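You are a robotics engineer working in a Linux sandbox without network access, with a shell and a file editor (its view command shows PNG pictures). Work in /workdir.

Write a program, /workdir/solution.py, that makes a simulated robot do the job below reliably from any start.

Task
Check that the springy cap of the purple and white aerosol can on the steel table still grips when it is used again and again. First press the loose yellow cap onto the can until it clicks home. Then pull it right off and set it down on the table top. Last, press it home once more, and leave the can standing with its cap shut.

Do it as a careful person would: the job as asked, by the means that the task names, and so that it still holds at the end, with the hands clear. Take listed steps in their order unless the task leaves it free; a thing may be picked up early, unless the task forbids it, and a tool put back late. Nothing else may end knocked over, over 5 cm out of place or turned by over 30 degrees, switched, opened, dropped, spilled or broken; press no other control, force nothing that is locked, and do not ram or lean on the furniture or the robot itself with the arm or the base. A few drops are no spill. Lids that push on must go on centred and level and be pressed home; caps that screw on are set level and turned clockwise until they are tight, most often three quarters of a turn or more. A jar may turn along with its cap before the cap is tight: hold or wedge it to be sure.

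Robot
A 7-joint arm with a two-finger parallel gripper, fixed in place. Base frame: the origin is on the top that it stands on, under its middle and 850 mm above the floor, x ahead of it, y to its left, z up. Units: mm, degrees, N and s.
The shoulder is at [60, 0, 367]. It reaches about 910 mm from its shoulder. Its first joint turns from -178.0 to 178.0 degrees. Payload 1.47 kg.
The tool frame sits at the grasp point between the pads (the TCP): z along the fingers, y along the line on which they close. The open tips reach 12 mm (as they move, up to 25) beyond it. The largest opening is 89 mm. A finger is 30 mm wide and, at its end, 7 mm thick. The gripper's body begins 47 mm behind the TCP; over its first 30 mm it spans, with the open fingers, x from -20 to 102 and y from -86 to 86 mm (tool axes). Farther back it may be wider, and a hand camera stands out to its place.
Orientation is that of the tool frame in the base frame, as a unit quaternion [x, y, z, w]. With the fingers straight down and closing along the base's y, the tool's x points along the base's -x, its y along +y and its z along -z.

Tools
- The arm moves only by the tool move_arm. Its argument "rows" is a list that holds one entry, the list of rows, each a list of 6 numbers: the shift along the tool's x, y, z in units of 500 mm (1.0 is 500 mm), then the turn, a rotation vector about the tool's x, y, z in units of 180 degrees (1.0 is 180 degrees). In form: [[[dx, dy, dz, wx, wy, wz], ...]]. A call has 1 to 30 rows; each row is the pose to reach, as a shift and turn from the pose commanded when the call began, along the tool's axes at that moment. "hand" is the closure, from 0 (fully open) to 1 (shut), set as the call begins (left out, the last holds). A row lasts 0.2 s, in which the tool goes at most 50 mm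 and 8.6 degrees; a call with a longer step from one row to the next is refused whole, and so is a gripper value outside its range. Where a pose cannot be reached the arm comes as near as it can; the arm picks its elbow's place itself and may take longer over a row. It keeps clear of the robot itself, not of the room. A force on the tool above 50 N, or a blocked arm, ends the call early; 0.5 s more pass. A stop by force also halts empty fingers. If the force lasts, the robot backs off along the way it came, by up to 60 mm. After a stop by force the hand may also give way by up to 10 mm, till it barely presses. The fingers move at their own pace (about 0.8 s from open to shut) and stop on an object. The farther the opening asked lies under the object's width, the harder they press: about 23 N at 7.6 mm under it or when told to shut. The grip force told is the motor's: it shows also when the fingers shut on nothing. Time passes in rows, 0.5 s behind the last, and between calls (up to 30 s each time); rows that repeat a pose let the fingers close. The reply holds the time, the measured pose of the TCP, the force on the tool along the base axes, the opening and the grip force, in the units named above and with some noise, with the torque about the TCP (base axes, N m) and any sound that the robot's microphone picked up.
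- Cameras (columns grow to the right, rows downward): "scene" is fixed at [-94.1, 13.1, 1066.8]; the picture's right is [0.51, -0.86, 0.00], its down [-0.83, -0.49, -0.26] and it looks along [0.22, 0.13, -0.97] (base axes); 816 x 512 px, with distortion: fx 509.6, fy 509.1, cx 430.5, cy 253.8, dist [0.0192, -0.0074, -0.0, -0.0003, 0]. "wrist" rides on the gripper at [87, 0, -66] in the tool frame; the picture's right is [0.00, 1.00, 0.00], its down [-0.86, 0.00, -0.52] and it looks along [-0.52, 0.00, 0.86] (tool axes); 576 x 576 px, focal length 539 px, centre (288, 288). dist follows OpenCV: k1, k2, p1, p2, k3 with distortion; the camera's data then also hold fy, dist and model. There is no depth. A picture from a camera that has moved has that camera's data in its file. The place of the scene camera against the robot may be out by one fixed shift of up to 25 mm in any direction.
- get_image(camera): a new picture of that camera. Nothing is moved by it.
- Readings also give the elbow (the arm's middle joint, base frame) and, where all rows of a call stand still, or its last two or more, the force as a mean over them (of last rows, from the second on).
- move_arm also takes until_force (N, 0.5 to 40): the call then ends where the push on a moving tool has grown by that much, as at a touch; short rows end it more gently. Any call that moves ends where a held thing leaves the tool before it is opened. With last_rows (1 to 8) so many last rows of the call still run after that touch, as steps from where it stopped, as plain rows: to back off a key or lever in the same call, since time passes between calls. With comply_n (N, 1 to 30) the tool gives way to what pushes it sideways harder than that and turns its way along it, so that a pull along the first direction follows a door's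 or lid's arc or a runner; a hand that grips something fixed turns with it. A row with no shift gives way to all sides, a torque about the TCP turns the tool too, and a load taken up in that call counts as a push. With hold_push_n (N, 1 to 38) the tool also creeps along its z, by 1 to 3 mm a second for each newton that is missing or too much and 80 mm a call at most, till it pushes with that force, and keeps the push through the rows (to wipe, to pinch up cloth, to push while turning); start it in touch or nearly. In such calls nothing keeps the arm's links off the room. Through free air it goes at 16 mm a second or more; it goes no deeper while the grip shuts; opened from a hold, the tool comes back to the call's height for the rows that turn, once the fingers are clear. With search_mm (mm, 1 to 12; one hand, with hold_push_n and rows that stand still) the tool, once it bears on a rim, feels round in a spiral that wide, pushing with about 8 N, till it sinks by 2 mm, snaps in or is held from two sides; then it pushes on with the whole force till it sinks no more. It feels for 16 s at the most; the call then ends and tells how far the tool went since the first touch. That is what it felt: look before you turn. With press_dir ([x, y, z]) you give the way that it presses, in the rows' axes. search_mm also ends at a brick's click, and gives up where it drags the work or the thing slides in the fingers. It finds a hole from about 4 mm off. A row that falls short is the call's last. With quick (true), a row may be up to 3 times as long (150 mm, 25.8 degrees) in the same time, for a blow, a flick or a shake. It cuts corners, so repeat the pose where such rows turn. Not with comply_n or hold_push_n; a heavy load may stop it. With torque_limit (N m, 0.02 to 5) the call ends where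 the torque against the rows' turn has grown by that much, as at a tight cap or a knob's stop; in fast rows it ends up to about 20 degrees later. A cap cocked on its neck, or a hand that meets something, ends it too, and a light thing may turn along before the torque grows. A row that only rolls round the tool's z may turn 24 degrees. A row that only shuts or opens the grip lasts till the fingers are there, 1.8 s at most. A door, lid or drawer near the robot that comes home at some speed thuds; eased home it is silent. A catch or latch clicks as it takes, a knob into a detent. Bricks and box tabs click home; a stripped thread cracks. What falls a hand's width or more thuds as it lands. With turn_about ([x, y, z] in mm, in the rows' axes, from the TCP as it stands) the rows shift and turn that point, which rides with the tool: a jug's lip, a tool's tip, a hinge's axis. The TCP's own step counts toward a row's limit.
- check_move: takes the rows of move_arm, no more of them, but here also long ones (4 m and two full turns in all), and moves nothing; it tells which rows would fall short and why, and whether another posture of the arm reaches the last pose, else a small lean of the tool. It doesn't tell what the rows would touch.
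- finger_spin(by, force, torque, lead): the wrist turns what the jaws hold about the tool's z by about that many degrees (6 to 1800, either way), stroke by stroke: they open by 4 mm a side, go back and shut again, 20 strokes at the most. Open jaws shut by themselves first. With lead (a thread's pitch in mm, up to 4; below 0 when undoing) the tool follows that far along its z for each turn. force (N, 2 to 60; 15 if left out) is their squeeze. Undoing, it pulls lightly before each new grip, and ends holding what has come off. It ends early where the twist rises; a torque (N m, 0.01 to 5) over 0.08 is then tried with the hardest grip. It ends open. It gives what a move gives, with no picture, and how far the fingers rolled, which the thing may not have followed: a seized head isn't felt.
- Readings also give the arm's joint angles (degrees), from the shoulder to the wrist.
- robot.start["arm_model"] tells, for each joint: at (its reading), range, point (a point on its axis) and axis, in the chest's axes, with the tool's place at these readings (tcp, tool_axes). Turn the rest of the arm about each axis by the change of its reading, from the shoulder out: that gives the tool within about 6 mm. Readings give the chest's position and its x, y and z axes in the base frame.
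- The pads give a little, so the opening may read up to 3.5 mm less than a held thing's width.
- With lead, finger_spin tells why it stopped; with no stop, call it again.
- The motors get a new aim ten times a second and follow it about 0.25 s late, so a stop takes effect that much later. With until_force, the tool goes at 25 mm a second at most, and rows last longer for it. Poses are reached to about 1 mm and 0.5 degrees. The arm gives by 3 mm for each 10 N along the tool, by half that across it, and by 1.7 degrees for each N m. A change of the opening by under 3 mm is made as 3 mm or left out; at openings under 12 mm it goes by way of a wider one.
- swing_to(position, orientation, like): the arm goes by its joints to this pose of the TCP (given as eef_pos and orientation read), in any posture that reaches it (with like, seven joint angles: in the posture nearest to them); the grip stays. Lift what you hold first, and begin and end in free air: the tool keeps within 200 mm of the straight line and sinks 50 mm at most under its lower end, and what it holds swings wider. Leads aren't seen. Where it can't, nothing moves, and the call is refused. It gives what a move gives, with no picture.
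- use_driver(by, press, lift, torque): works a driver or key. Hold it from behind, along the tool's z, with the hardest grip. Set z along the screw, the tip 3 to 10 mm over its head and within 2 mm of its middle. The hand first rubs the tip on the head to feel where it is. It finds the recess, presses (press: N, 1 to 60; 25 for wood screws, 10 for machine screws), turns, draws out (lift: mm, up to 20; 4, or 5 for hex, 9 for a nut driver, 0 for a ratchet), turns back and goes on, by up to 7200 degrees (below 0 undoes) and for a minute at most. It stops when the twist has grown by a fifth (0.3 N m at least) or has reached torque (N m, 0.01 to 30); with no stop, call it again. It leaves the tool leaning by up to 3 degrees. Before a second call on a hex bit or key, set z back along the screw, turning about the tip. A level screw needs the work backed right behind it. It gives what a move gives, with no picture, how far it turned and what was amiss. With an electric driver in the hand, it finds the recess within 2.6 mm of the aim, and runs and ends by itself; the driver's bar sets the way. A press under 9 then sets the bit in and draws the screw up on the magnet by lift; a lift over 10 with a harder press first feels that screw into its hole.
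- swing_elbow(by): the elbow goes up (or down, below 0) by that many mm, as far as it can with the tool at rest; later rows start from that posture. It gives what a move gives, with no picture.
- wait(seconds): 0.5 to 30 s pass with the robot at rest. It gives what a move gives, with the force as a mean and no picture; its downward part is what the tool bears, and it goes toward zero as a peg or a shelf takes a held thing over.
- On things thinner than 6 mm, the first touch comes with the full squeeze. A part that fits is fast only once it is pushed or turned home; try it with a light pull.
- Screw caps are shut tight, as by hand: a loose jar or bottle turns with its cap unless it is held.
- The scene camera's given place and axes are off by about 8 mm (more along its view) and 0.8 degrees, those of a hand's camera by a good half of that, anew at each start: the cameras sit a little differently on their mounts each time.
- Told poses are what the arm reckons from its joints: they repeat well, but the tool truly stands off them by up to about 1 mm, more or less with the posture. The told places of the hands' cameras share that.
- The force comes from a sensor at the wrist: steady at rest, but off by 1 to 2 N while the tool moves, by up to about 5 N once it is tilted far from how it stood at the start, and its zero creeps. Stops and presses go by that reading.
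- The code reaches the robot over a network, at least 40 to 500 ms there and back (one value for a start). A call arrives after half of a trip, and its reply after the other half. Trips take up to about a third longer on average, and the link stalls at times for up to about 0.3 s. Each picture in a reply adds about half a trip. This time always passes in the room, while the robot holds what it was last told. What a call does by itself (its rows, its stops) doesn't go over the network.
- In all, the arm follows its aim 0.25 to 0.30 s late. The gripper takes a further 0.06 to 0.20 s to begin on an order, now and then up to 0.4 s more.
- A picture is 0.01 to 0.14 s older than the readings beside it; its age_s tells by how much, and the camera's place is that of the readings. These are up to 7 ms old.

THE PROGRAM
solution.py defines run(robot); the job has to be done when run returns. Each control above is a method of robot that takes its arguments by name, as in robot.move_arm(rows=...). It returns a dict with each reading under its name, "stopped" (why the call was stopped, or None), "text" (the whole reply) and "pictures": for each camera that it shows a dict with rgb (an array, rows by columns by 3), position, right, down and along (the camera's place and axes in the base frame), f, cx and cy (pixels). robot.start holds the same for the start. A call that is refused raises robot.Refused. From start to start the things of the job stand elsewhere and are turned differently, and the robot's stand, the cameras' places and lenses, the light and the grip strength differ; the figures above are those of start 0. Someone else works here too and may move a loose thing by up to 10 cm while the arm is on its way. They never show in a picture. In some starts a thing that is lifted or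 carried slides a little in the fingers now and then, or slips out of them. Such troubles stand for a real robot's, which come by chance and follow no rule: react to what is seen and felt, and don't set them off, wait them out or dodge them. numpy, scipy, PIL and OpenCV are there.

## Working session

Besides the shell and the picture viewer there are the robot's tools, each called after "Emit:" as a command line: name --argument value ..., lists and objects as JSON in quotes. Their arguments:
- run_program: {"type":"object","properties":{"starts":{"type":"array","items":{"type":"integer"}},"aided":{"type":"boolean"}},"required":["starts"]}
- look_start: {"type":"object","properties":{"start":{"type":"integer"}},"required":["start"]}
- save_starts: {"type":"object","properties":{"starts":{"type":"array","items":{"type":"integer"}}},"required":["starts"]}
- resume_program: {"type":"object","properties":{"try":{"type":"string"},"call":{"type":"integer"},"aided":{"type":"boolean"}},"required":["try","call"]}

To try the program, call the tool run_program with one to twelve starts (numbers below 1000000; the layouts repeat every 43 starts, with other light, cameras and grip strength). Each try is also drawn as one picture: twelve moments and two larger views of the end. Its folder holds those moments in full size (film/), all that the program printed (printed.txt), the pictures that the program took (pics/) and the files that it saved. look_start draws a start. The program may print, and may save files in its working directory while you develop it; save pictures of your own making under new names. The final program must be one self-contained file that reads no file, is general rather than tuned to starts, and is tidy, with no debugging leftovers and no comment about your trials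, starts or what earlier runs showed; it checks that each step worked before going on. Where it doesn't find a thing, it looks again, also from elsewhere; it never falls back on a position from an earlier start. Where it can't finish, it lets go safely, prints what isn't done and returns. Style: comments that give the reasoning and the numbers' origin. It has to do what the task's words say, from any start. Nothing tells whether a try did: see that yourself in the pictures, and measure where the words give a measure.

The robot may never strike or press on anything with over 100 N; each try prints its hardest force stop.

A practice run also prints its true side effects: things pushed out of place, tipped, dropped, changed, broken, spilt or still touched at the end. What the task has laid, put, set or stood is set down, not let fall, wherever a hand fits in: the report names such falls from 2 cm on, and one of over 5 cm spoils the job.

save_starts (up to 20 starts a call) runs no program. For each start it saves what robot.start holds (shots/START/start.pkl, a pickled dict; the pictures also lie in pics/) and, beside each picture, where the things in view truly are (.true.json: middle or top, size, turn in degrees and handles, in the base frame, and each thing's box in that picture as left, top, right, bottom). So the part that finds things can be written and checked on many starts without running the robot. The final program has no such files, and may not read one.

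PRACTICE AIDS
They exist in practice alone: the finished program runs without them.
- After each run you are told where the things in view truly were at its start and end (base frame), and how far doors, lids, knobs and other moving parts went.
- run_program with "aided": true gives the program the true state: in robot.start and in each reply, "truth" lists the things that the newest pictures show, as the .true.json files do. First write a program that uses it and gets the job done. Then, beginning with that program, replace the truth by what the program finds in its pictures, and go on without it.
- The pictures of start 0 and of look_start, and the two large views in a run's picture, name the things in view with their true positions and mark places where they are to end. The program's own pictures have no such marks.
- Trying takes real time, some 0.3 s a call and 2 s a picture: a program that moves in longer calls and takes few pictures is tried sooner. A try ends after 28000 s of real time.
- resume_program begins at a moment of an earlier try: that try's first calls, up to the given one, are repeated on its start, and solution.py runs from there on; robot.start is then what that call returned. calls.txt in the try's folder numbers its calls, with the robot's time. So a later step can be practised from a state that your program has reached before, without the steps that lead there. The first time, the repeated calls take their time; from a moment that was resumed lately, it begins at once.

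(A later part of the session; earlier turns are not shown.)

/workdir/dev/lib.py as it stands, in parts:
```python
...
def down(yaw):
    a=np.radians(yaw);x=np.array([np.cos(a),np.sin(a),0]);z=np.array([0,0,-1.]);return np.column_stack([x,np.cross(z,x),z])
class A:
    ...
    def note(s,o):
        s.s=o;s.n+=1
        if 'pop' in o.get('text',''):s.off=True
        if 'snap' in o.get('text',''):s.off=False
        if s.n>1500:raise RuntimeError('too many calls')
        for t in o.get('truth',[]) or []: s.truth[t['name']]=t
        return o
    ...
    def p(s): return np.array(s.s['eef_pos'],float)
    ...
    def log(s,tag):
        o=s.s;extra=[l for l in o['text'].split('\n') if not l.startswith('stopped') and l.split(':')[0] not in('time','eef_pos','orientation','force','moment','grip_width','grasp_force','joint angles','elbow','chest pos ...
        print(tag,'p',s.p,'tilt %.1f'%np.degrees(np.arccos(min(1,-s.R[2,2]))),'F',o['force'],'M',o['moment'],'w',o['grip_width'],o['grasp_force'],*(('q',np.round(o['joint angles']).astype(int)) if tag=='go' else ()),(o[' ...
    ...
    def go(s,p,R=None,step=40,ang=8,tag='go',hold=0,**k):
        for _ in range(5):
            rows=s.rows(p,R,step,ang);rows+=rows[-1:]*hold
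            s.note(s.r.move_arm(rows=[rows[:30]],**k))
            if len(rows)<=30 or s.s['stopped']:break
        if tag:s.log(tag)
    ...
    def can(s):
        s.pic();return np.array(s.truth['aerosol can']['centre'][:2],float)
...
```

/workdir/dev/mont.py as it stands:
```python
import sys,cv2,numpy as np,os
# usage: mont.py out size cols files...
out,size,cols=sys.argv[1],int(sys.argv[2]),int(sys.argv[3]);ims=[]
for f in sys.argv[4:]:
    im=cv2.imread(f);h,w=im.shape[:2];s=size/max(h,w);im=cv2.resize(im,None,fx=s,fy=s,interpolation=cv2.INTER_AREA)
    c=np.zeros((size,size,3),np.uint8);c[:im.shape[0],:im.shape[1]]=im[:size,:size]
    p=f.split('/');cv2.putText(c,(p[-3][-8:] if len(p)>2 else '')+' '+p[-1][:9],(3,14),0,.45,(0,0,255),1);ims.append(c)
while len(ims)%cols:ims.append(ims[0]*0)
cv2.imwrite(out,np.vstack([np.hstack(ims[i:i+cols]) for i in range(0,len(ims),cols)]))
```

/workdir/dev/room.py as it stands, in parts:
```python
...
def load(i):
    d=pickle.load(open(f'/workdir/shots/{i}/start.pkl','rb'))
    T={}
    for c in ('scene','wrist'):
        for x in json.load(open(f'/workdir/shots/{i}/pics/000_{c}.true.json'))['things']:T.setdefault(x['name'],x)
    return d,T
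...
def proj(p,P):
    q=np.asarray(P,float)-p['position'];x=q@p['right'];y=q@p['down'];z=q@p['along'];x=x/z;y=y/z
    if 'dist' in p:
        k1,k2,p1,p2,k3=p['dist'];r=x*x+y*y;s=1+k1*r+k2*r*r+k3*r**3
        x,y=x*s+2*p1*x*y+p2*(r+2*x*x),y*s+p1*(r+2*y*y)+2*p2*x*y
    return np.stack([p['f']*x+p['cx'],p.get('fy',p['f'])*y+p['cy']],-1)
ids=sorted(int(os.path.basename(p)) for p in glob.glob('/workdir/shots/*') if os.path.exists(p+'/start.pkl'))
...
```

```bash
cd /workdir; sed -n 14,24p runs/005_start28/calls.txt; cat > dev/e3.py <<'EOF'
def run(robot):
    a=A(robot);R=down(180);a.log('s')
    for kw in ({},{'comply_n':1}):
      for d in ((0,0),(2,0),(0,3),(-4,0),(0,-6),(8,0),(0,11),(-14,0)):
        a.go([*a.p[:2],280],R,hold=1,tag=None);c=a.can();t=c+d
        a.go([*t,278],R,hold=1,tag=None);a.go([*t,276],R,hold=1,tag=None)
        a.go([*t,235],R,step=3,until_force=6,tag=None,**kw);p=a.p;F=a.s['force'];c1=a.can()
        print(kw,d,'z',p[2],'tcp',p[:2]-c,'can',c1-c,a.truth['aerosol can']['tilt'],'lid',np.array(a.truth['lid']['centre'])-[*c,0],a.truth['lid']['tilt'],F,'snap' in a.s['text'])
        if 'snap' in a.s['text']:return
EOF
cat dev/lib.py dev/pre.py dev/e3.py > solution.py
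```

```text
14 20.8 s move_arm
15 20.9 s get_image
16 22.8 s move_arm
17 22.9 s get_image
18 23.1 s get_image
19 24.7 s move_arm
20 24.8 s get_image
21 27.1 s move_arm
22 27.2 s get_image
23 28.4 s move_arm
24 29.7 s move_arm
```

Emit:
resume_program --try "005_start28" --call 17 --aided true

```text
start 28: the program ran to its end; ended at 128 s after 96 calls; force stops 0; side effects: tile foam can/cap is still touched; picture: runs/036_start28/film.png
truly, at the start (base frame, mm): aerosol can middle [286.0, 162.0, 115.0], turned -105.0 degrees; white hand towel middle [205.0, 428.0, 272.0], its own corners [[140.0, 492.0, 73.0], [277.0, 367.0, 75.0], [281.0, 366.0, 107.0], [147.0, 499.0, 107.0]], 5% lying open; lid middle [92.0, 304.0, 30.0], turned -45.0 degrees
truly, at the end (base frame, mm): aerosol can middle [286.0, 162.0, 115.0], turned -105.0 degrees; lid middle [273.0, 163.0, 243.0], turned -47.0 degrees; white hand towel middle [205.0, 428.0, 272.0], its own corners [[140.0, 492.0, 73.0], [277.0, 367.0, 75.0], [281.0, 366.0, 107.0], [147.0, 499.0, 107.0]], 5% lying open; nail brush middle [212.0, 354.0, 15.0], turned -45.0 degrees; lever of the door to the golf den middle [496.0, -7.0, 92.0], turned to -0.0 degrees (shut 0.0, open 40.0)
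truly, parts that move: lever of the door to the golf den turns from 0 (shut) to 40 (open) degrees: -0 at the start, -0 to -0 on the way, -0 at the end
s p [286.3 161.1 331.2] tilt 0.4 F [-0.2, -0.3, 0.0] M [0.05, -0.02, 0.0] w 56.4 23.0  ['taken']
{} (0, 0) z 240.2 tcp [ 0.1 -0.4] can [0. 0.] 0 lid [  0.   0. 231.] 0 [-0.1, 0.3, 1.1] False
{} (2, 0) z 244.8 tcp [ 2.8 -0.3] can [0. 0.] 0 lid [  4.   0. 236.] 4 [0.1, -0.2, -0.1] False
{} (0, 3) z 246.9 tcp [0.5 3.1] can [0. 0.] 0 lid [  1.   3. 238.] 3 [0.1, -0.6, 0.4] False
{} (-4, 0) z 247.4 tcp [-3.2  0.1] can [0. 0.] 0 lid [ -3.   0. 239.] 1 [0.2, -0.2, 0.1] False
{} (0, -6) z 246.9 tcp [ 0.4 -5.6] can [0. 0.] 0 lid [  0.  -5. 238.] 1 [0.4, 0.6, 1.1] False
{} (8, 0) z 247.0 tcp [ 8.6 -0.2] can [0. 0.] 0 lid [  9.   0. 238.] 3 [0.3, -0.3, -0.2] False
{} (0, 11) z 251.0 tcp [ 0.5 10.8] can [0. 0.] 0 lid [  1.  11. 242.] 3 [0.0, -0.5, 0.2] False
{} (-14, 0) z 252.2 tcp [-14.2   0.1] can [0. 0.] 0 lid [-14.   0. 244.] 2 [-0.1, -0.5, 0.0] False
{'comply_n': 1} (0, 0) z 240.5 tcp [0.7 0.3] can [0. 0.] 0 lid [  1.   1. 232.] 2 [0.2, -0.8, 1.3] False
{'comply_n': 1} (2, 0) z 240.7 tcp [3.2 0.5] can [1. 0.] 1 lid [  3.   1. 232.] 2 [-0.5, -0.9, 1.9] False
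{'comply_n': 1} (0, 3) z 246.0 tcp [0.3 3.4] can [0. 0.] 0 lid [  1.   4. 237.] 2 [0.2, -1.4, 1.0] False
{'comply_n': 1} (-4, 0) z 246.3 tcp [-2.9  0.7] can [0. 0.] 0 lid [ -3.   1. 238.] 1 [0.2, -0.6, 0.5] False
{'comply_n': 1} (0, -6) z 246.3 tcp [ 1.  -4.9] can [0. 0.] 0 lid [  1.  -5. 237.] 1 [-0.3, 0.2, 1.4] False
{'comply_n': 1} (8, 0) z 246.1 tcp [8.  0.5] can [0. 0.] 0 lid [  8.   0. 238.] 4 [0.1, -0.5, 0.1] False
{'comply_n': 1} (0, 11) z 251.1 tcp [ 0.7 11.6] can [0. 0.] 0 lid [  1.  12. 243.] 4 [0.0, -0.8, 0.8] False
{'comply_n': 1} (-14, 0) z 251.9 tcp [-13.1   0.7] can [0. 0.] 0 lid [-13.   1. 243.] 0 [0.0, -0.4, 0.0] False
```

```bash
cd /workdir; cat > dev/e3.py <<'EOF'
def pose(yaw,lean): return down(yaw)@Rot.from_euler('y',-lean,degrees=True).as_matrix()
def run(robot):
    a=A(robot);print(pose(0,12)[:,2])
    P=lambda az,r,z:[60+r*np.cos(np.radians(az)),r*np.sin(np.radians(az)),z]
    def to(az,r,rel,z=330,tag=None):
        a.go(P(az,r,z),pose(az+rel,12),tag=None)
        if tag:print(tag,az,np.round(a.s['joint angles']).astype(int),a.s['elbow'][2],[l[:150] for l in a.s['text'].split('\n') if 'reach' in l])
    to(-50,260,-150,370);to(-40,260,-90,370);to(-20,200,-30,370)
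    o=robot.check_move(rows=[[[0,0,.1,0,0,0]]]);print(o)
    for r,rel in((200,0),(220,-90),(220,90)):
        to(-10,r,rel);a.note(robot.swing_elbow(by=200));print(a.s['text'][-200:])
        for az in list(range(-25,-106,-20))+list(range(-85,-4,20)):to(az,r,rel,tag='%d/%d'%(r,rel))
        to(-10,200,0)
EOF
cat dev/lib.py dev/pre.py dev/e3.py > solution.py
```

```text
(no output)
```

Emit:
run_program --starts '[35]' --aided true

```text
start 35: the program ran to its end; ended at 64 s after 43 calls; force stops 0; side effects: none; picture: runs/037_start35/film.png
truly, at the start (base frame, mm): aerosol can middle [78.0, -189.0, 115.0], turned -157.0 degrees; white hand towel middle [428.0, -205.0, 272.0], its own corners [[492.0, -140.0, 73.0], [367.0, -277.0, 75.0], [366.0, -281.0, 106.0], [500.0, -147.0, 107.0]], 5% lying open; nail brush middle [354.0, -212.0, 15.0], turned -135.0 degrees; lid middle [304.0, -92.0, 30.0], turned -135.0 degrees
truly, at the end (base frame, mm): aerosol can middle [78.0, -189.0, 115.0], turned -157.0 degrees; steel side table top [189.0, -52.0, 0.0], turned -135.0 degrees; white hand towel middle [428.0, -205.0, 272.0], its own corners [[492.0, -140.0, 73.0], [367.0, -277.0, 75.0], [366.0, -281.0, 106.0], [500.0, -147.0, 107.0]], 5% lying open; lid middle [304.0, -92.0, 30.0], turned -135.0 degrees; nail brush middle [354.0, -212.0, 15.0], turned -135.0 degrees
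truly, parts that move: lever of the door to the golf den turns from 0 (shut) to 40 (open) degrees: -0 at the start, -0 to -0 on the way, -0 at the end
04.0, -92.0, 30.0], 'size': [66.0, 66.0, 60.0], 'yaw': -135.0, 'tilt': 0, 'foot_top_z': [0.0, 60.0]}, {'name': 'nail brush', 'centre': [354.0, -212.0, 15.0], 'size': [90.0, 32.0, 30.0], 'yaw': -135.0, 'tilt': 0, 'foot_top_z': [0.0, 30.0]}], 'pictures': {}}
30.7, 100.9, -43.6]
elbow: [18.0, 257.0, 511.9]
out of reach, approached as far as the arm can: row 1
chest position: [0.3, -0.1, 366.9]
chest axes: [[1.0, 0.0, 0.0], [0.0, 1.0, 0.0], [0.0, 0.0, 1.0]]
200/0 -25 [-83 -65  40 150  28  98 -39] 528.0 []
200/0 -45 [-96 -60  37 150  25  95 -34] 551.1 []
200/0 -65 [-108  -56   32  151   21   92  -28] 569.0 []
200/0 -85 [-120  -52   27  151   17   90  -22] 584.1 []
200/0 -105 [-132  -50   21  152   13   88  -16] 594.1 []
200/0 -85 [-120  -52   27  151   17   90  -22] 583.0 []
200/0 -65 [-108  -56   32  151   21   92  -28] 567.1 []
200/0 -45 [-96 -60  37 150  25  95 -33] 548.8 []
200/0 -25 [-83 -65  40 150  28  98 -39] 528.0 []
200/0 -5 [-71 -71  44 149  32 103 -46] 499.0 []
, 39.6, 99.3, 40.4]
elbow: [25.9, 252.9, 518.9]
out of reach, approached as far as the arm can: row 1
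chest position: [0.3, -0.1, 366.9]
chest axes: [[1.0, 0.0, 0.0], [0.0, 1.0, 0.0], [0.0, 0.0, 1.0]]
220/-90 -25 [-85 -64  32 154  37  96  44] 534.0 []
220/-90 -45 [-96 -60  28 155  33  91  49] 551.9 []
220/-90 -65 [-109  -58   23  155   29   87   55] 565.0 []
220/-90 -85 [-120  -55   17  156   25   84   60] 576.8 []
220/-90 -105 [-132  -54   11  157   20   81   66] 582.0 []
220/-90 -85 [-120  -55   17  156   25   84   61] 574.9 []
220/-90 -65 [-108  -57   23  155   29   87   54] 565.9 []
220/-90 -45 [-97 -60  28 155  33  91  50] 551.9 []
220/-90 -25 [-85 -64  32 154  37  96  44] 534.1 []
220/-90 -5 [-74 -70  36 153  41 101  38] 508.0 []
5.0, 93.0, -129.1]
elbow: [-23.0, 275.1, 445.8]
out of reach, approached as far as the arm can: row 1
chest position: [0.3, -0.1, 366.9]
chest axes: [[1.0, 0.0, 0.0], [0.0, 1.0, 0.0], [0.0, 0.0, 1.0]]
220/90 -25 [ -77  -78   42  155   32   90 -126] 464.1 []
220/90 -45 [ -91  -74   40  156   28   86 -120] 486.2 []
220/90 -65 [-105  -69   38  156   24   84 -115] 509.9 []
220/90 -85 [-118  -65   34  157   20   81 -109] 529.0 []
220/90 -105 [-132  -62   30  157   15   79 -104] 546.1 []
220/90 -85 [-119  -66   35  157   20   81 -109] 527.1 []
220/90 -65 [-105  -70   38  156   24   84 -115] 508.0 []
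220/90 -45 [ -91  -74   41  156   28   87 -120] 487.0 []
220/90 -25 [ -77  -78   43  155   32   90 -126] 463.0 []
220/90 -5 [ -64  -85   45  154   37   95 -132] 432.2 []
```

```bash
cd /workdir; head -c 1200 runs/037_start35/printed.txt; python dev/mont.py dev/m.jpg 620 2 shots/20/pics/000_scene.png shots/20/pics/000_wrist.png shots/22/pics/000_scene.png shots/10/pics/000_scene.png
```

```text
[-0.2  0.  -1. ]
{'stopped': None, 'text': 'every row is in reach', 'every row is in reach': '', 'truth': [{'name': 'aerosol can', 'centre': [78.0, -189.0, 115.0], 'size': [66.0, 66.0, 230.0], 'yaw': -157.0, 'tilt': 0, 'foot_top_z': [0.0, 230.0]}, {'name': 'white hand towel', 'centre': [428.0, -205.0, 272.0], 'corners': [[502.0, -144.0, 157.0], [495.0, -137.0, 260.0], [363.0, -271.0, 143.0], [366.0, -281.0, 106.0]], 'top_z': 453.0, 'own_corners': [[492.0, -140.0, 73.0], [367.0, -277.0, 75.0], [366.0, -281.0, 106.0], [500.0, -147.0, 107.0]], 'lies_open': 0.05}, {'name': 'lid', 'centre': [304.0, -92.0, 30.0], 'size': [66.0, 66.0, 60.0], 'yaw': -135.0, 'tilt': 0, 'foot_top_z': [0.0, 60.0]}, {'name': 'nail brush', 'centre': [354.0, -212.0, 15.0], 'size': [90.0, 32.0, 30.0], 'yaw': -135.0, 'tilt': 0, 'foot_top_z': [0.0, 30.0]}], 'pictures': {}}
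30.7, 100.9, -43.6]
elbow: [18.0, 257.0, 511.9]
out of reach, approached as far as the arm can: row 1
chest position: [0.3, -0.1, 366.9]
chest axes: [[1.0, 0.0, 0.0], [0.0, 1.0, 0.0], [0.0, 0.0, 1.0]]
200/0 -25 [-83 -65  40 150  28  98 -39] 528.0 []
200/0 -45 [-96 -60  37 150  25  95 -34] 551.1 []
200/0 -65 [-108  -56   32  151   21   92  -28] 56
```

View /workdir/dev/m.jpg

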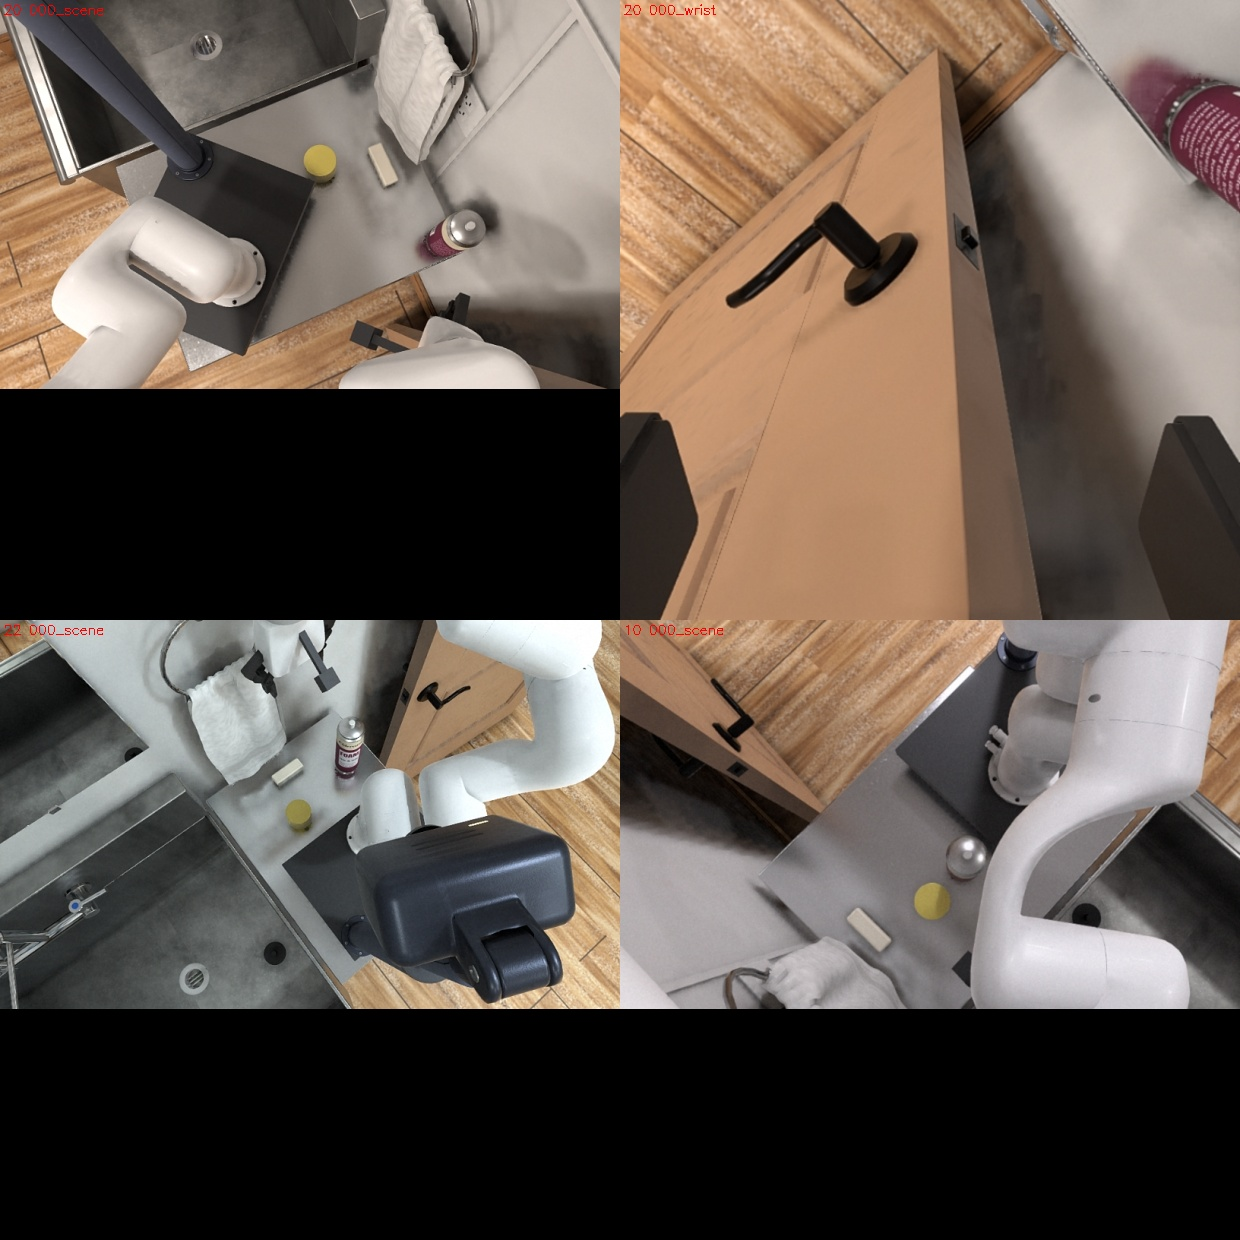

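```bash
cd /workdir/dev; cat > plate.py <<'EOF'
from room import *
ims=[]
for i in [0,1,5,8,10,12,13,15,21,22,26,32,35,37,41,42]:
    d,T=load(i);p=d['pictures']['scene'];s=1.6
    X,Y=np.meshgrid(np.arange(-230,282,s),np.arange(290,-222,-s));P=np.dstack([X,Y,X*0+100]);uv=proj(p,P).astype(np.float32)
    im=cv2.remap(p['rgb'][...,::-1].copy(),uv[...,0],uv[...,1],cv2.INTER_LINEAR);im=(255*(im/255.)**.6).astype(np.uint8)
    f=lambda x,y:(int((x+230)/s),int((290-y)/s))
    cv2.rectangle(im,f(-150,210),f(130,-130),(0,0,255),1);cv2.circle(im,f(60,0),3,(0,255,0),-1);cv2.putText(im,str(i),(3,14),0,.5,(0,0,255),1);ims.append(im)
cv2.imwrite('m.jpg',np.vstack([np.hstack(ims[i:i+4]) for i in range(0,16,4)]))
EOF
python plate.py
```

```text
(no output)
```

View /workdir/dev/m.jpg

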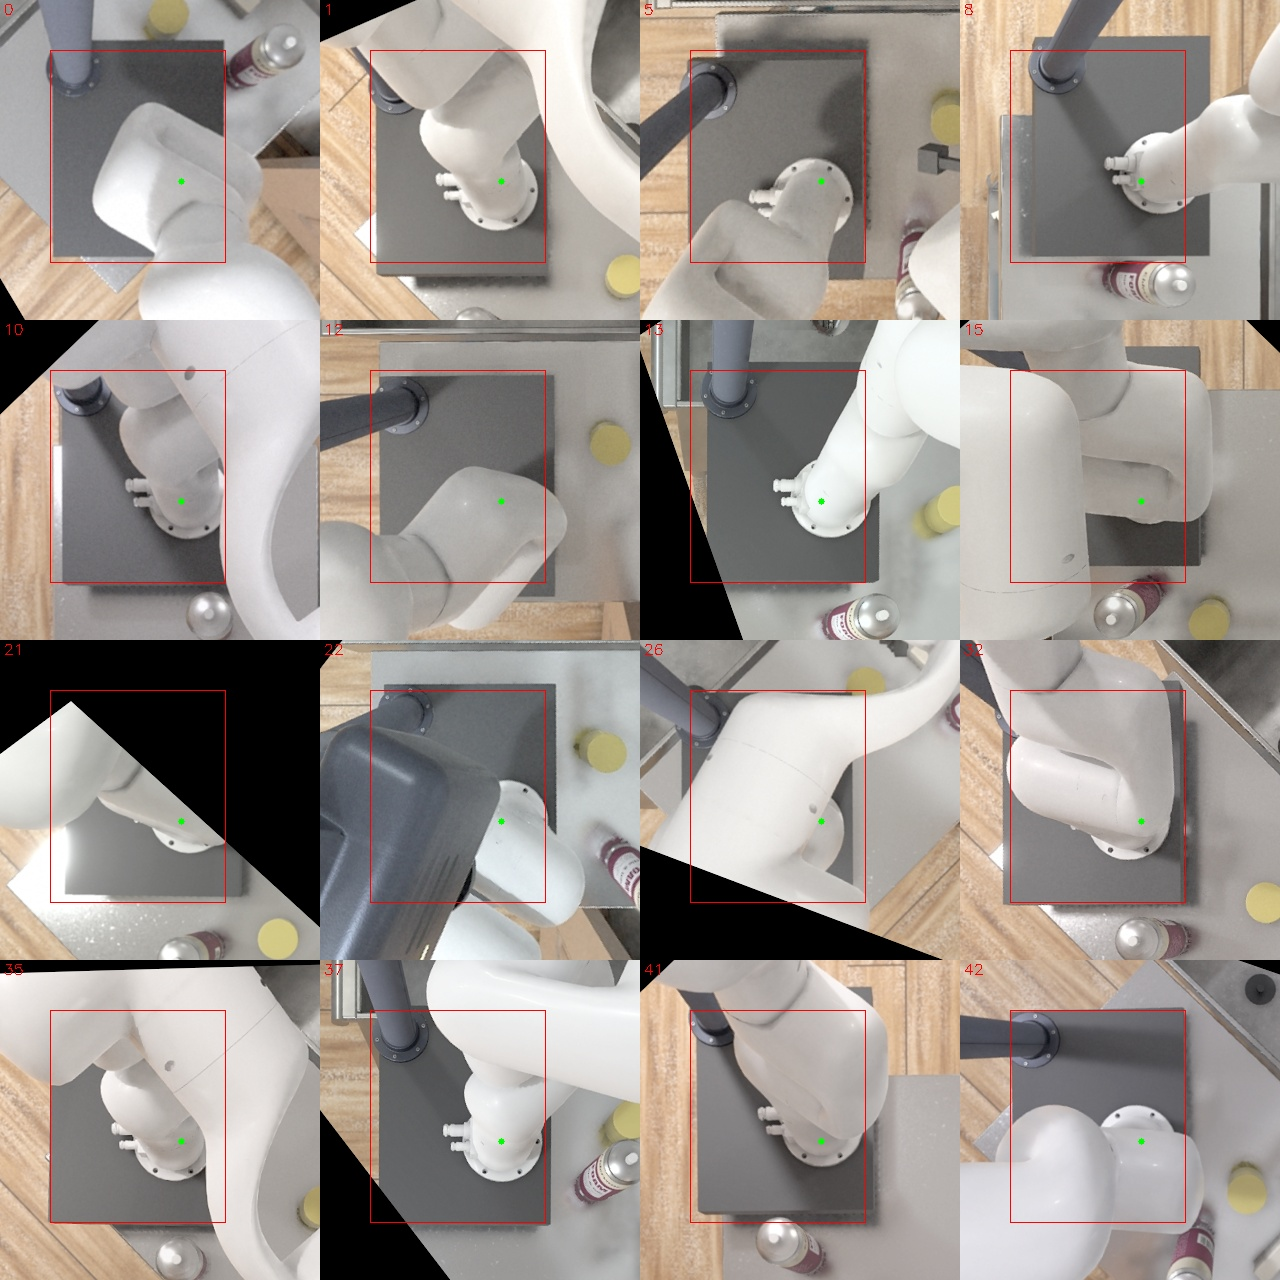

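```bash
cd /workdir/dev; cat > unwrap.py <<'EOF'
from room import *
import sys
def pic(f):
    j=json.load(open(f[:-4]+'.json'));p={k:(np.array(v) if isinstance(v,list) else v) for k,v in j.items()};p['rgb']=cv2.imread(f)[...,::-1].copy();return p
if __name__=='__main__':
    ims=[]
    for f,c in [('../runs/023_start16/pics/017_wrist.png',(200,-152)),('../runs/023_start16/pics/022_wrist.png',(200,-152)),('../runs/023_start31/pics/022_wrist.png',(265,249)),('../runs/023_start31/pics/007_wrist.png',(266,249)),('../shots/20/pics/000_wrist.png',(419,216)),('../shots/22/pics/000_scene.png',(277,-102))]:
        p=pic(f);a0=np.arctan2(*(p['position'][:2]-c)[::-1])
        A,Z=np.meshgrid(a0+np.radians(np.arange(-80,80,.8)),np.arange(240,-20,-.5))
        uv=proj(p,np.dstack([c[0]+33*np.cos(A),c[1]+33*np.sin(A),Z])).astype(np.float32)
        im=cv2.remap(p['rgb'][...,::-1].copy(),uv[...,0],uv[...,1],cv2.INTER_LINEAR)
        for z in range(0,240,50):cv2.line(im,(0,(240-z)*2),(15,(240-z)*2),(0,255,0))
        ims.append(im)
    cv2.imwrite('m.jpg',np.hstack(ims));print(json.load(open(f[:-4]+'.json')).keys())
    for i in ids[::3]:
        d,T=load(i);p=d['pictures']['scene'];im=p['rgb'].astype(float)
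        mx=im.max(2);g=im[((mx-im.min(2))<.2*mx)&(mx>60)&(mx<245)];w=np.median(g/g.mean(1,keepdims=True),0)
        n=im/w;e=cv2.GaussianBlur((2*n[...,1]-n[...,0]-n[...,2]),(0,0),1)/(cv2.GaussianBlur(n.sum(2),(0,0),1)+30)
        print(i,np.round(w,2),[int((e>t).sum()) for t in(.05,.08,.11,.14,.17,.2)],[int((e<-t).sum()) for t in(.06,.1,.15,.2,.3,.4)])
EOF
python unwrap.py
```

```text
dict_keys(['position', 'right', 'down', 'along', 'f', 'cx', 'cy', 'fy', 'dist', 'model', 'age_s'])
0 [1. 1. 1.] [1015, 771, 534, 0, 0, 0] [661, 338, 224, 107, 0, 0]
3 [1.01 1.01 0.98] [1819, 1575, 1334, 93, 0, 0] [1234, 652, 387, 245, 23, 0]
6 [1.03 1.01 0.96] [1071, 938, 803, 6, 0, 0] [1239, 836, 598, 399, 0, 0]
9 [1.05 1.   0.95] [2102, 1677, 1457, 0, 0, 0] [1016, 617, 438, 329, 0, 0]
12 [1.03 1.   0.97] [2038, 1747, 1505, 0, 0, 0] [1564, 961, 762, 612, 113, 0]
15 [1.05 1.01 0.94] [1851, 1571, 1293, 0, 0, 0] [1280, 1004, 675, 244, 0, 0]
18 [1.03 1.   0.97] [2136, 1844, 1645, 7, 0, 0] [1656, 1323, 1119, 377, 0, 0]
21 [1.01 1.01 0.97] [2160, 1995, 1786, 6, 0, 0] [618, 367, 13, 0, 0, 0]
24 [1.04 1.02 0.93] [2207, 1946, 1591, 824, 0, 0] [1056, 657, 368, 235, 14, 0]
27 [0.99 0.99 1.02] [2072, 1674, 1439, 467, 0, 0] [370, 270, 183, 0, 0, 0]
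30 [0.99 1.01 1.  ] [1238, 1007, 680, 0, 0, 0] [945, 623, 437, 305, 125, 0]
33 [1.11 0.99 0.9 ] [1840, 1592, 1392, 281, 0, 0] [1866, 1413, 1053, 841, 4, 0]
36 [1.01 1.01 0.97] [2676, 2274, 1785, 0, 0, 0] [2422, 1810, 1483, 435, 0, 0]
40 [1.03 1.   0.98] [1400, 1187, 840, 32, 5, 0] [1010, 545, 306, 158, 2, 0]
43 [1.05 1.   0.95] [1855, 1687, 1493, 181, 0, 0] [666, 441, 280, 57, 0, 0]
```

View /workdir/dev/m.jpg

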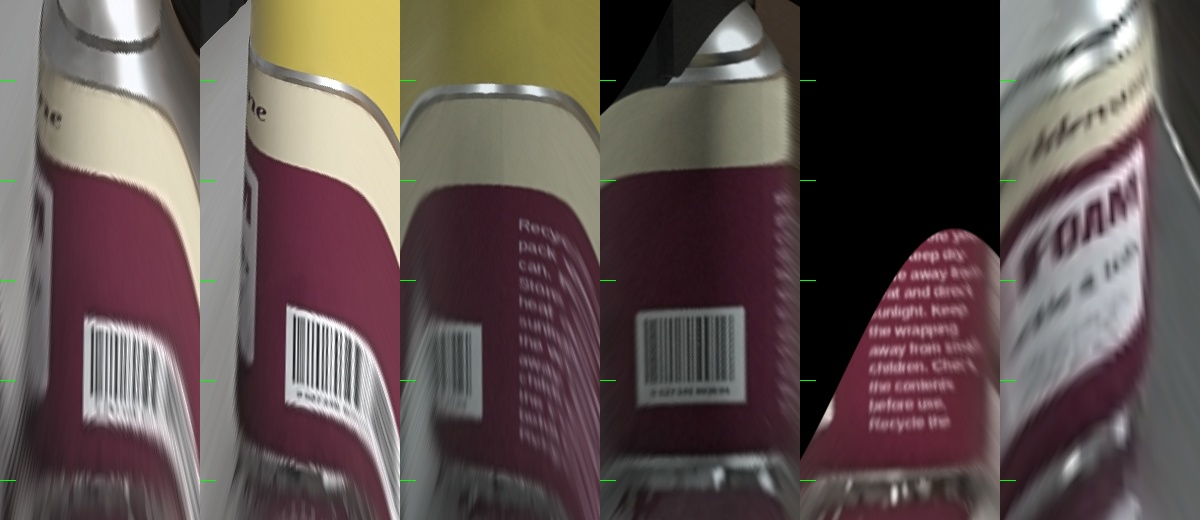

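```bash
cd /workdir; ls; ls dev; cat dev/lib.py; cat dev/pre.py; cat dev/e3.py
```

```text
dev
pics
runs
shots
solution.py
start0
e1.py
e2.py
e3.py
kin.py
lib.py
m.jpg
mont.py
plate.py
pre.py
r.jpg
rect.py
room.py
sheet.py
sheet0.jpg
sheet1.jpg
sheet2.jpg
sheet3.jpg
unwrap.py
import numpy as np, cv2, pickle
from scipy.spatial.transform import Rotation as Rot
np.set_printoptions(precision=1,suppress=True,linewidth=200)
def down(yaw):
    a=np.radians(yaw);x=np.array([np.cos(a),np.sin(a),0]);z=np.array([0,0,-1.]);return np.column_stack([x,np.cross(z,x),z])
class A:
    def __init__(s,r):
        s.r=r;s.s=r.start;s.n=0;s.off=False;s.truth={};s.note(r.start)
    def note(s,o):
        s.s=o;s.n+=1
        if 'pop' in o.get('text',''):s.off=True
        if 'snap' in o.get('text',''):s.off=False
        if s.n>1500:raise RuntimeError('too many calls')
        for t in o.get('truth',[]) or []: s.truth[t['name']]=t
        return o
    @property
    def p(s): return np.array(s.s['eef_pos'],float)
    @property
    def R(s): return Rot.from_quat(s.s['orientation']).as_matrix()
    @property
    def yaw(s): return np.degrees(np.arctan2(s.R[1,0],s.R[0,0]))
    def log(s,tag):
        o=s.s;extra=[l for l in o['text'].split('\n') if not l.startswith('stopped') and l.split(':')[0] not in('time','eef_pos','orientation','force','moment','grip_width','grasp_force','joint angles','elbow','chest position','chest axes','mean force','stopped',"joints allow a turn about the tool's z of")]
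        print(tag,'p',s.p,'tilt %.1f'%np.degrees(np.arccos(min(1,-s.R[2,2]))),'F',o['force'],'M',o['moment'],'w',o['grip_width'],o['grasp_force'],*(('q',np.round(o['joint angles']).astype(int)) if tag=='go' else ()),(o['stopped'] or '')[:45],extra or '')
    def rows(s,p,R=None,step=40,ang=8,turn=None):
        R0=s.R;d=R0.T@(np.array(p,float)-s.p)
        w=np.zeros(3) if R is None else Rot.from_matrix(R0.T@R).as_rotvec(degrees=True)
        n=max(1,int(np.ceil(max(np.linalg.norm(d)/step,np.linalg.norm(w)/ang))))
        return [list(np.r_[d/500,w/180]*(k+1)/n) for k in range(n)]
    def go(s,p,R=None,step=40,ang=8,tag='go',hold=0,**k):
        for _ in range(5):
            rows=s.rows(p,R,step,ang);rows+=rows[-1:]*hold
            s.note(s.r.move_arm(rows=[rows[:30]],**k))
            if len(rows)<=30 or s.s['stopped']:break
        if tag:s.log(tag)
    def rel(s,d,w=(0,0,0),n=1,hold=0,tag='rel',**k):
        d=s.R.T@np.array(d,float);rows=[list(np.r_[d/500,np.array(w)/180]*(i+1)/n) for i in range(n)];rows+=rows[-1:]*hold
        s.note(s.r.move_arm(rows=[rows],**k))
        if tag:s.log(tag)
    def hand(s,h,n=5,tag='hand'):
        s.note(s.r.move_arm(rows=[[[0]*6]*n],hand=h));s.log(tag)
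    def pic(s,c='wrist'):
        o=s.r.get_image(camera=c)
        for t in o.get('truth',[]) or []: s.truth[t['name']]=t
        return o['pictures'][c]
    def tr(s,pic=True):
        if pic:s.pic()
        print('   ',[(n,t['centre'],t['yaw'],t['tilt']) for n,t in s.truth.items() if n in('lid','aerosol can')])
    def can(s):
        s.pic();return np.array(s.truth['aerosol can']['centre'][:2],float)
    def seq(s,zs,tag='seq',**k):
        v=s.R.T@np.array([0,0,1.]);s.note(s.r.move_arm(rows=[[[*(v*z/500),0,0,0] for z in zs]],**k));s.log(tag+str(zs));return 'pop' in s.s['text']
def azim(p): return np.degrees(np.arctan2(p[1],p[0]-60))
def wrap(a): return (a+180)%360-180
def pickyaw(a,p,obst,ref):
    # yaw relative to azimuth within +-160, prefer inward
    best=None
    for rel in range(-160,161,5):
        y=azim(p)+rel;R=down(y)
        pts=np.array([[x,yy,0] for x in np.linspace(-20,105,8) for yy in(-45,0,45)]+[[x,yy,0] for x in(-20,20) for yy in(-86,86)])@R.T+[*p[:2],0]
        c=30
        for o in obst:
            if o=='plate':
                d=np.hypot(np.maximum(0,np.maximum(pts[:,0]-130,-150-pts[:,0])),np.maximum(0,np.maximum(pts[:,1]-212,-130-pts[:,1])));c=min(c,d.min())
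            else:c=min(c,np.hypot(*(pts[:,:2]-o).T).min()-33)
        sc=c*5-abs(rel-ref)*.3
        if best is None or sc>best[0]:best=(sc,rel,c)
    return best[1]
def travel(a,p,rel):
    # polar path
    p0=a.p;a0=azim(p0);a1=a0+wrap(azim(p)-a0);r0=np.hypot(p0[0]-60,p0[1]);r1=np.hypot(p[0]-60,p[1])
    rel0=wrap(a.yaw-a0);q7=a.s['joint angles'][6]
    if abs(rel0)>120 and np.sign(rel0)==np.sign(q7):rel0-=360*np.sign(rel0)
    n=int(max(abs(a1-a0)/30,abs(rel-rel0+a1-a0)/60))+1
    for k in range(1,n+1):
        t=k/n;az=a0+(a1-a0)*t;r=r0+(r1-r0)*t
        a.go([60+r*np.cos(np.radians(az)),r*np.sin(np.radians(az)),p0[2]+(p[2]-p0[2])*t],down(az+rel0+(rel-rel0)*t),tag=None)
    a.go(p,down(azim(p)+rel),hold=1)
def first_press(a):
    a.pic('scene');a.pic()
    side=-np.sign(a.s['joint angles'][6])
    if 'lid' not in a.truth or 'aerosol can' not in a.truth:
        p=a.p;travel(a,[60+200*np.cos(np.radians(azim(p)+60*side*-1)),200*np.sin(np.radians(azim(p)-60*side)),400],side*150);a.pic('scene');a.pic()
    cap=np.array(a.truth['lid']['centre'][:2]);can=np.array(a.truth['aerosol can']['centre'][:2])
    rel=pickyaw(a,cap,['plate',tuple(can)],side*150);travel(a,[*cap,330],rel);R=a.R;R=down(azim(cap)+rel)
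    a.pic();cap=np.array(a.truth['lid']['centre'][:2])
    a.go([*cap,100],R,tag=None);a.go([*cap,42],R,step=20,until_force=10);a.hand(1)
    a.go([*cap,330],R,tag=None);rel=np.sign(rel)*150;travel(a,[*can,330],rel);R=down(azim(can)+rel);a.pic();can=np.array(a.truth['aerosol can']['centre'][:2]);a.tr(False)
    a.go([*can,262],R,hold=1,tag=None);a.go([*can,228],R,step=2,until_force=17,tag='press');a.tr()
    a.hand(0);can=a.can();a.go([*can,232],R,hold=2,tag=None);a.go([*can,232],R,hold=2,tag=None);a.hand(1)
    return cap,can,R
def rows_(a,pts,R0=None,**k):
    # pts: list of (dx,dy,dz[,roll]) in base axes
    R=a.R if R0 is None else R0
    rows=[[*(R.T@np.array(q[:3],float)/500),0,0,(q[3] if len(q)>3 else 0)/180] for q in pts]
    a.note(a.r.move_arm(rows=[rows],**k));return 'pop' in a.s['text']
def regrip(a,R,z=226):
    a.note(a.r.move_arm(rows=[[[0]*6]*3],hand=0));c=a.can()
    a.go([*c,z],R,hold=2,tag=None);a.note(a.r.move_arm(rows=[[[0]*6]*4],hand=1));return c
def repress(a,R,z=226):
    a.go([*a.p[:2],max(a.p[2],262)],R,hold=1,tag=None);c=a.can();t=a.truth['aerosol can']['tilt']
    if t>3:raise RuntimeError('tipped')
    off=np.array(a.truth['lid']['centre'])-a.p
    a.go([*(c-off[:2]),230-off[2]+10],R,hold=1,tag=None);a.go([*(c-off[:2]),230-off[2]-10],R,step=2,until_force=16,tag=None)
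    if 'snap' not in a.s['text']:a.log('nosnap')
    return regrip(a,R,z)
def pose(yaw,lean): return down(yaw)@Rot.from_euler('y',-lean,degrees=True).as_matrix()
def run(robot):
    a=A(robot);print(pose(0,12)[:,2])
    P=lambda az,r,z:[60+r*np.cos(np.radians(az)),r*np.sin(np.radians(az)),z]
    def to(az,r,rel,z=330,tag=None):
        a.go(P(az,r,z),pose(az+rel,12),tag=None)
        if tag:print(tag,az,np.round(a.s['joint angles']).astype(int),a.s['elbow'][2],[l[:150] for l in a.s['text'].split('\n') if 'reach' in l])
    to(-50,260,-150,370);to(-40,260,-90,370);to(-20,200,-30,370)
    o=robot.check_move(rows=[[[0,0,.1,0,0,0]]]);print(o)
    for r,rel in((200,0),(220,-90),(220,90)):
        to(-10,r,rel);a.note(robot.swing_elbow(by=200));print(a.s['text'][-200:])
        for az in list(range(-25,-106,-20))+list(range(-85,-4,20)):to(az,r,rel,tag='%d/%d'%(r,rel))
        to(-10,200,0)
```

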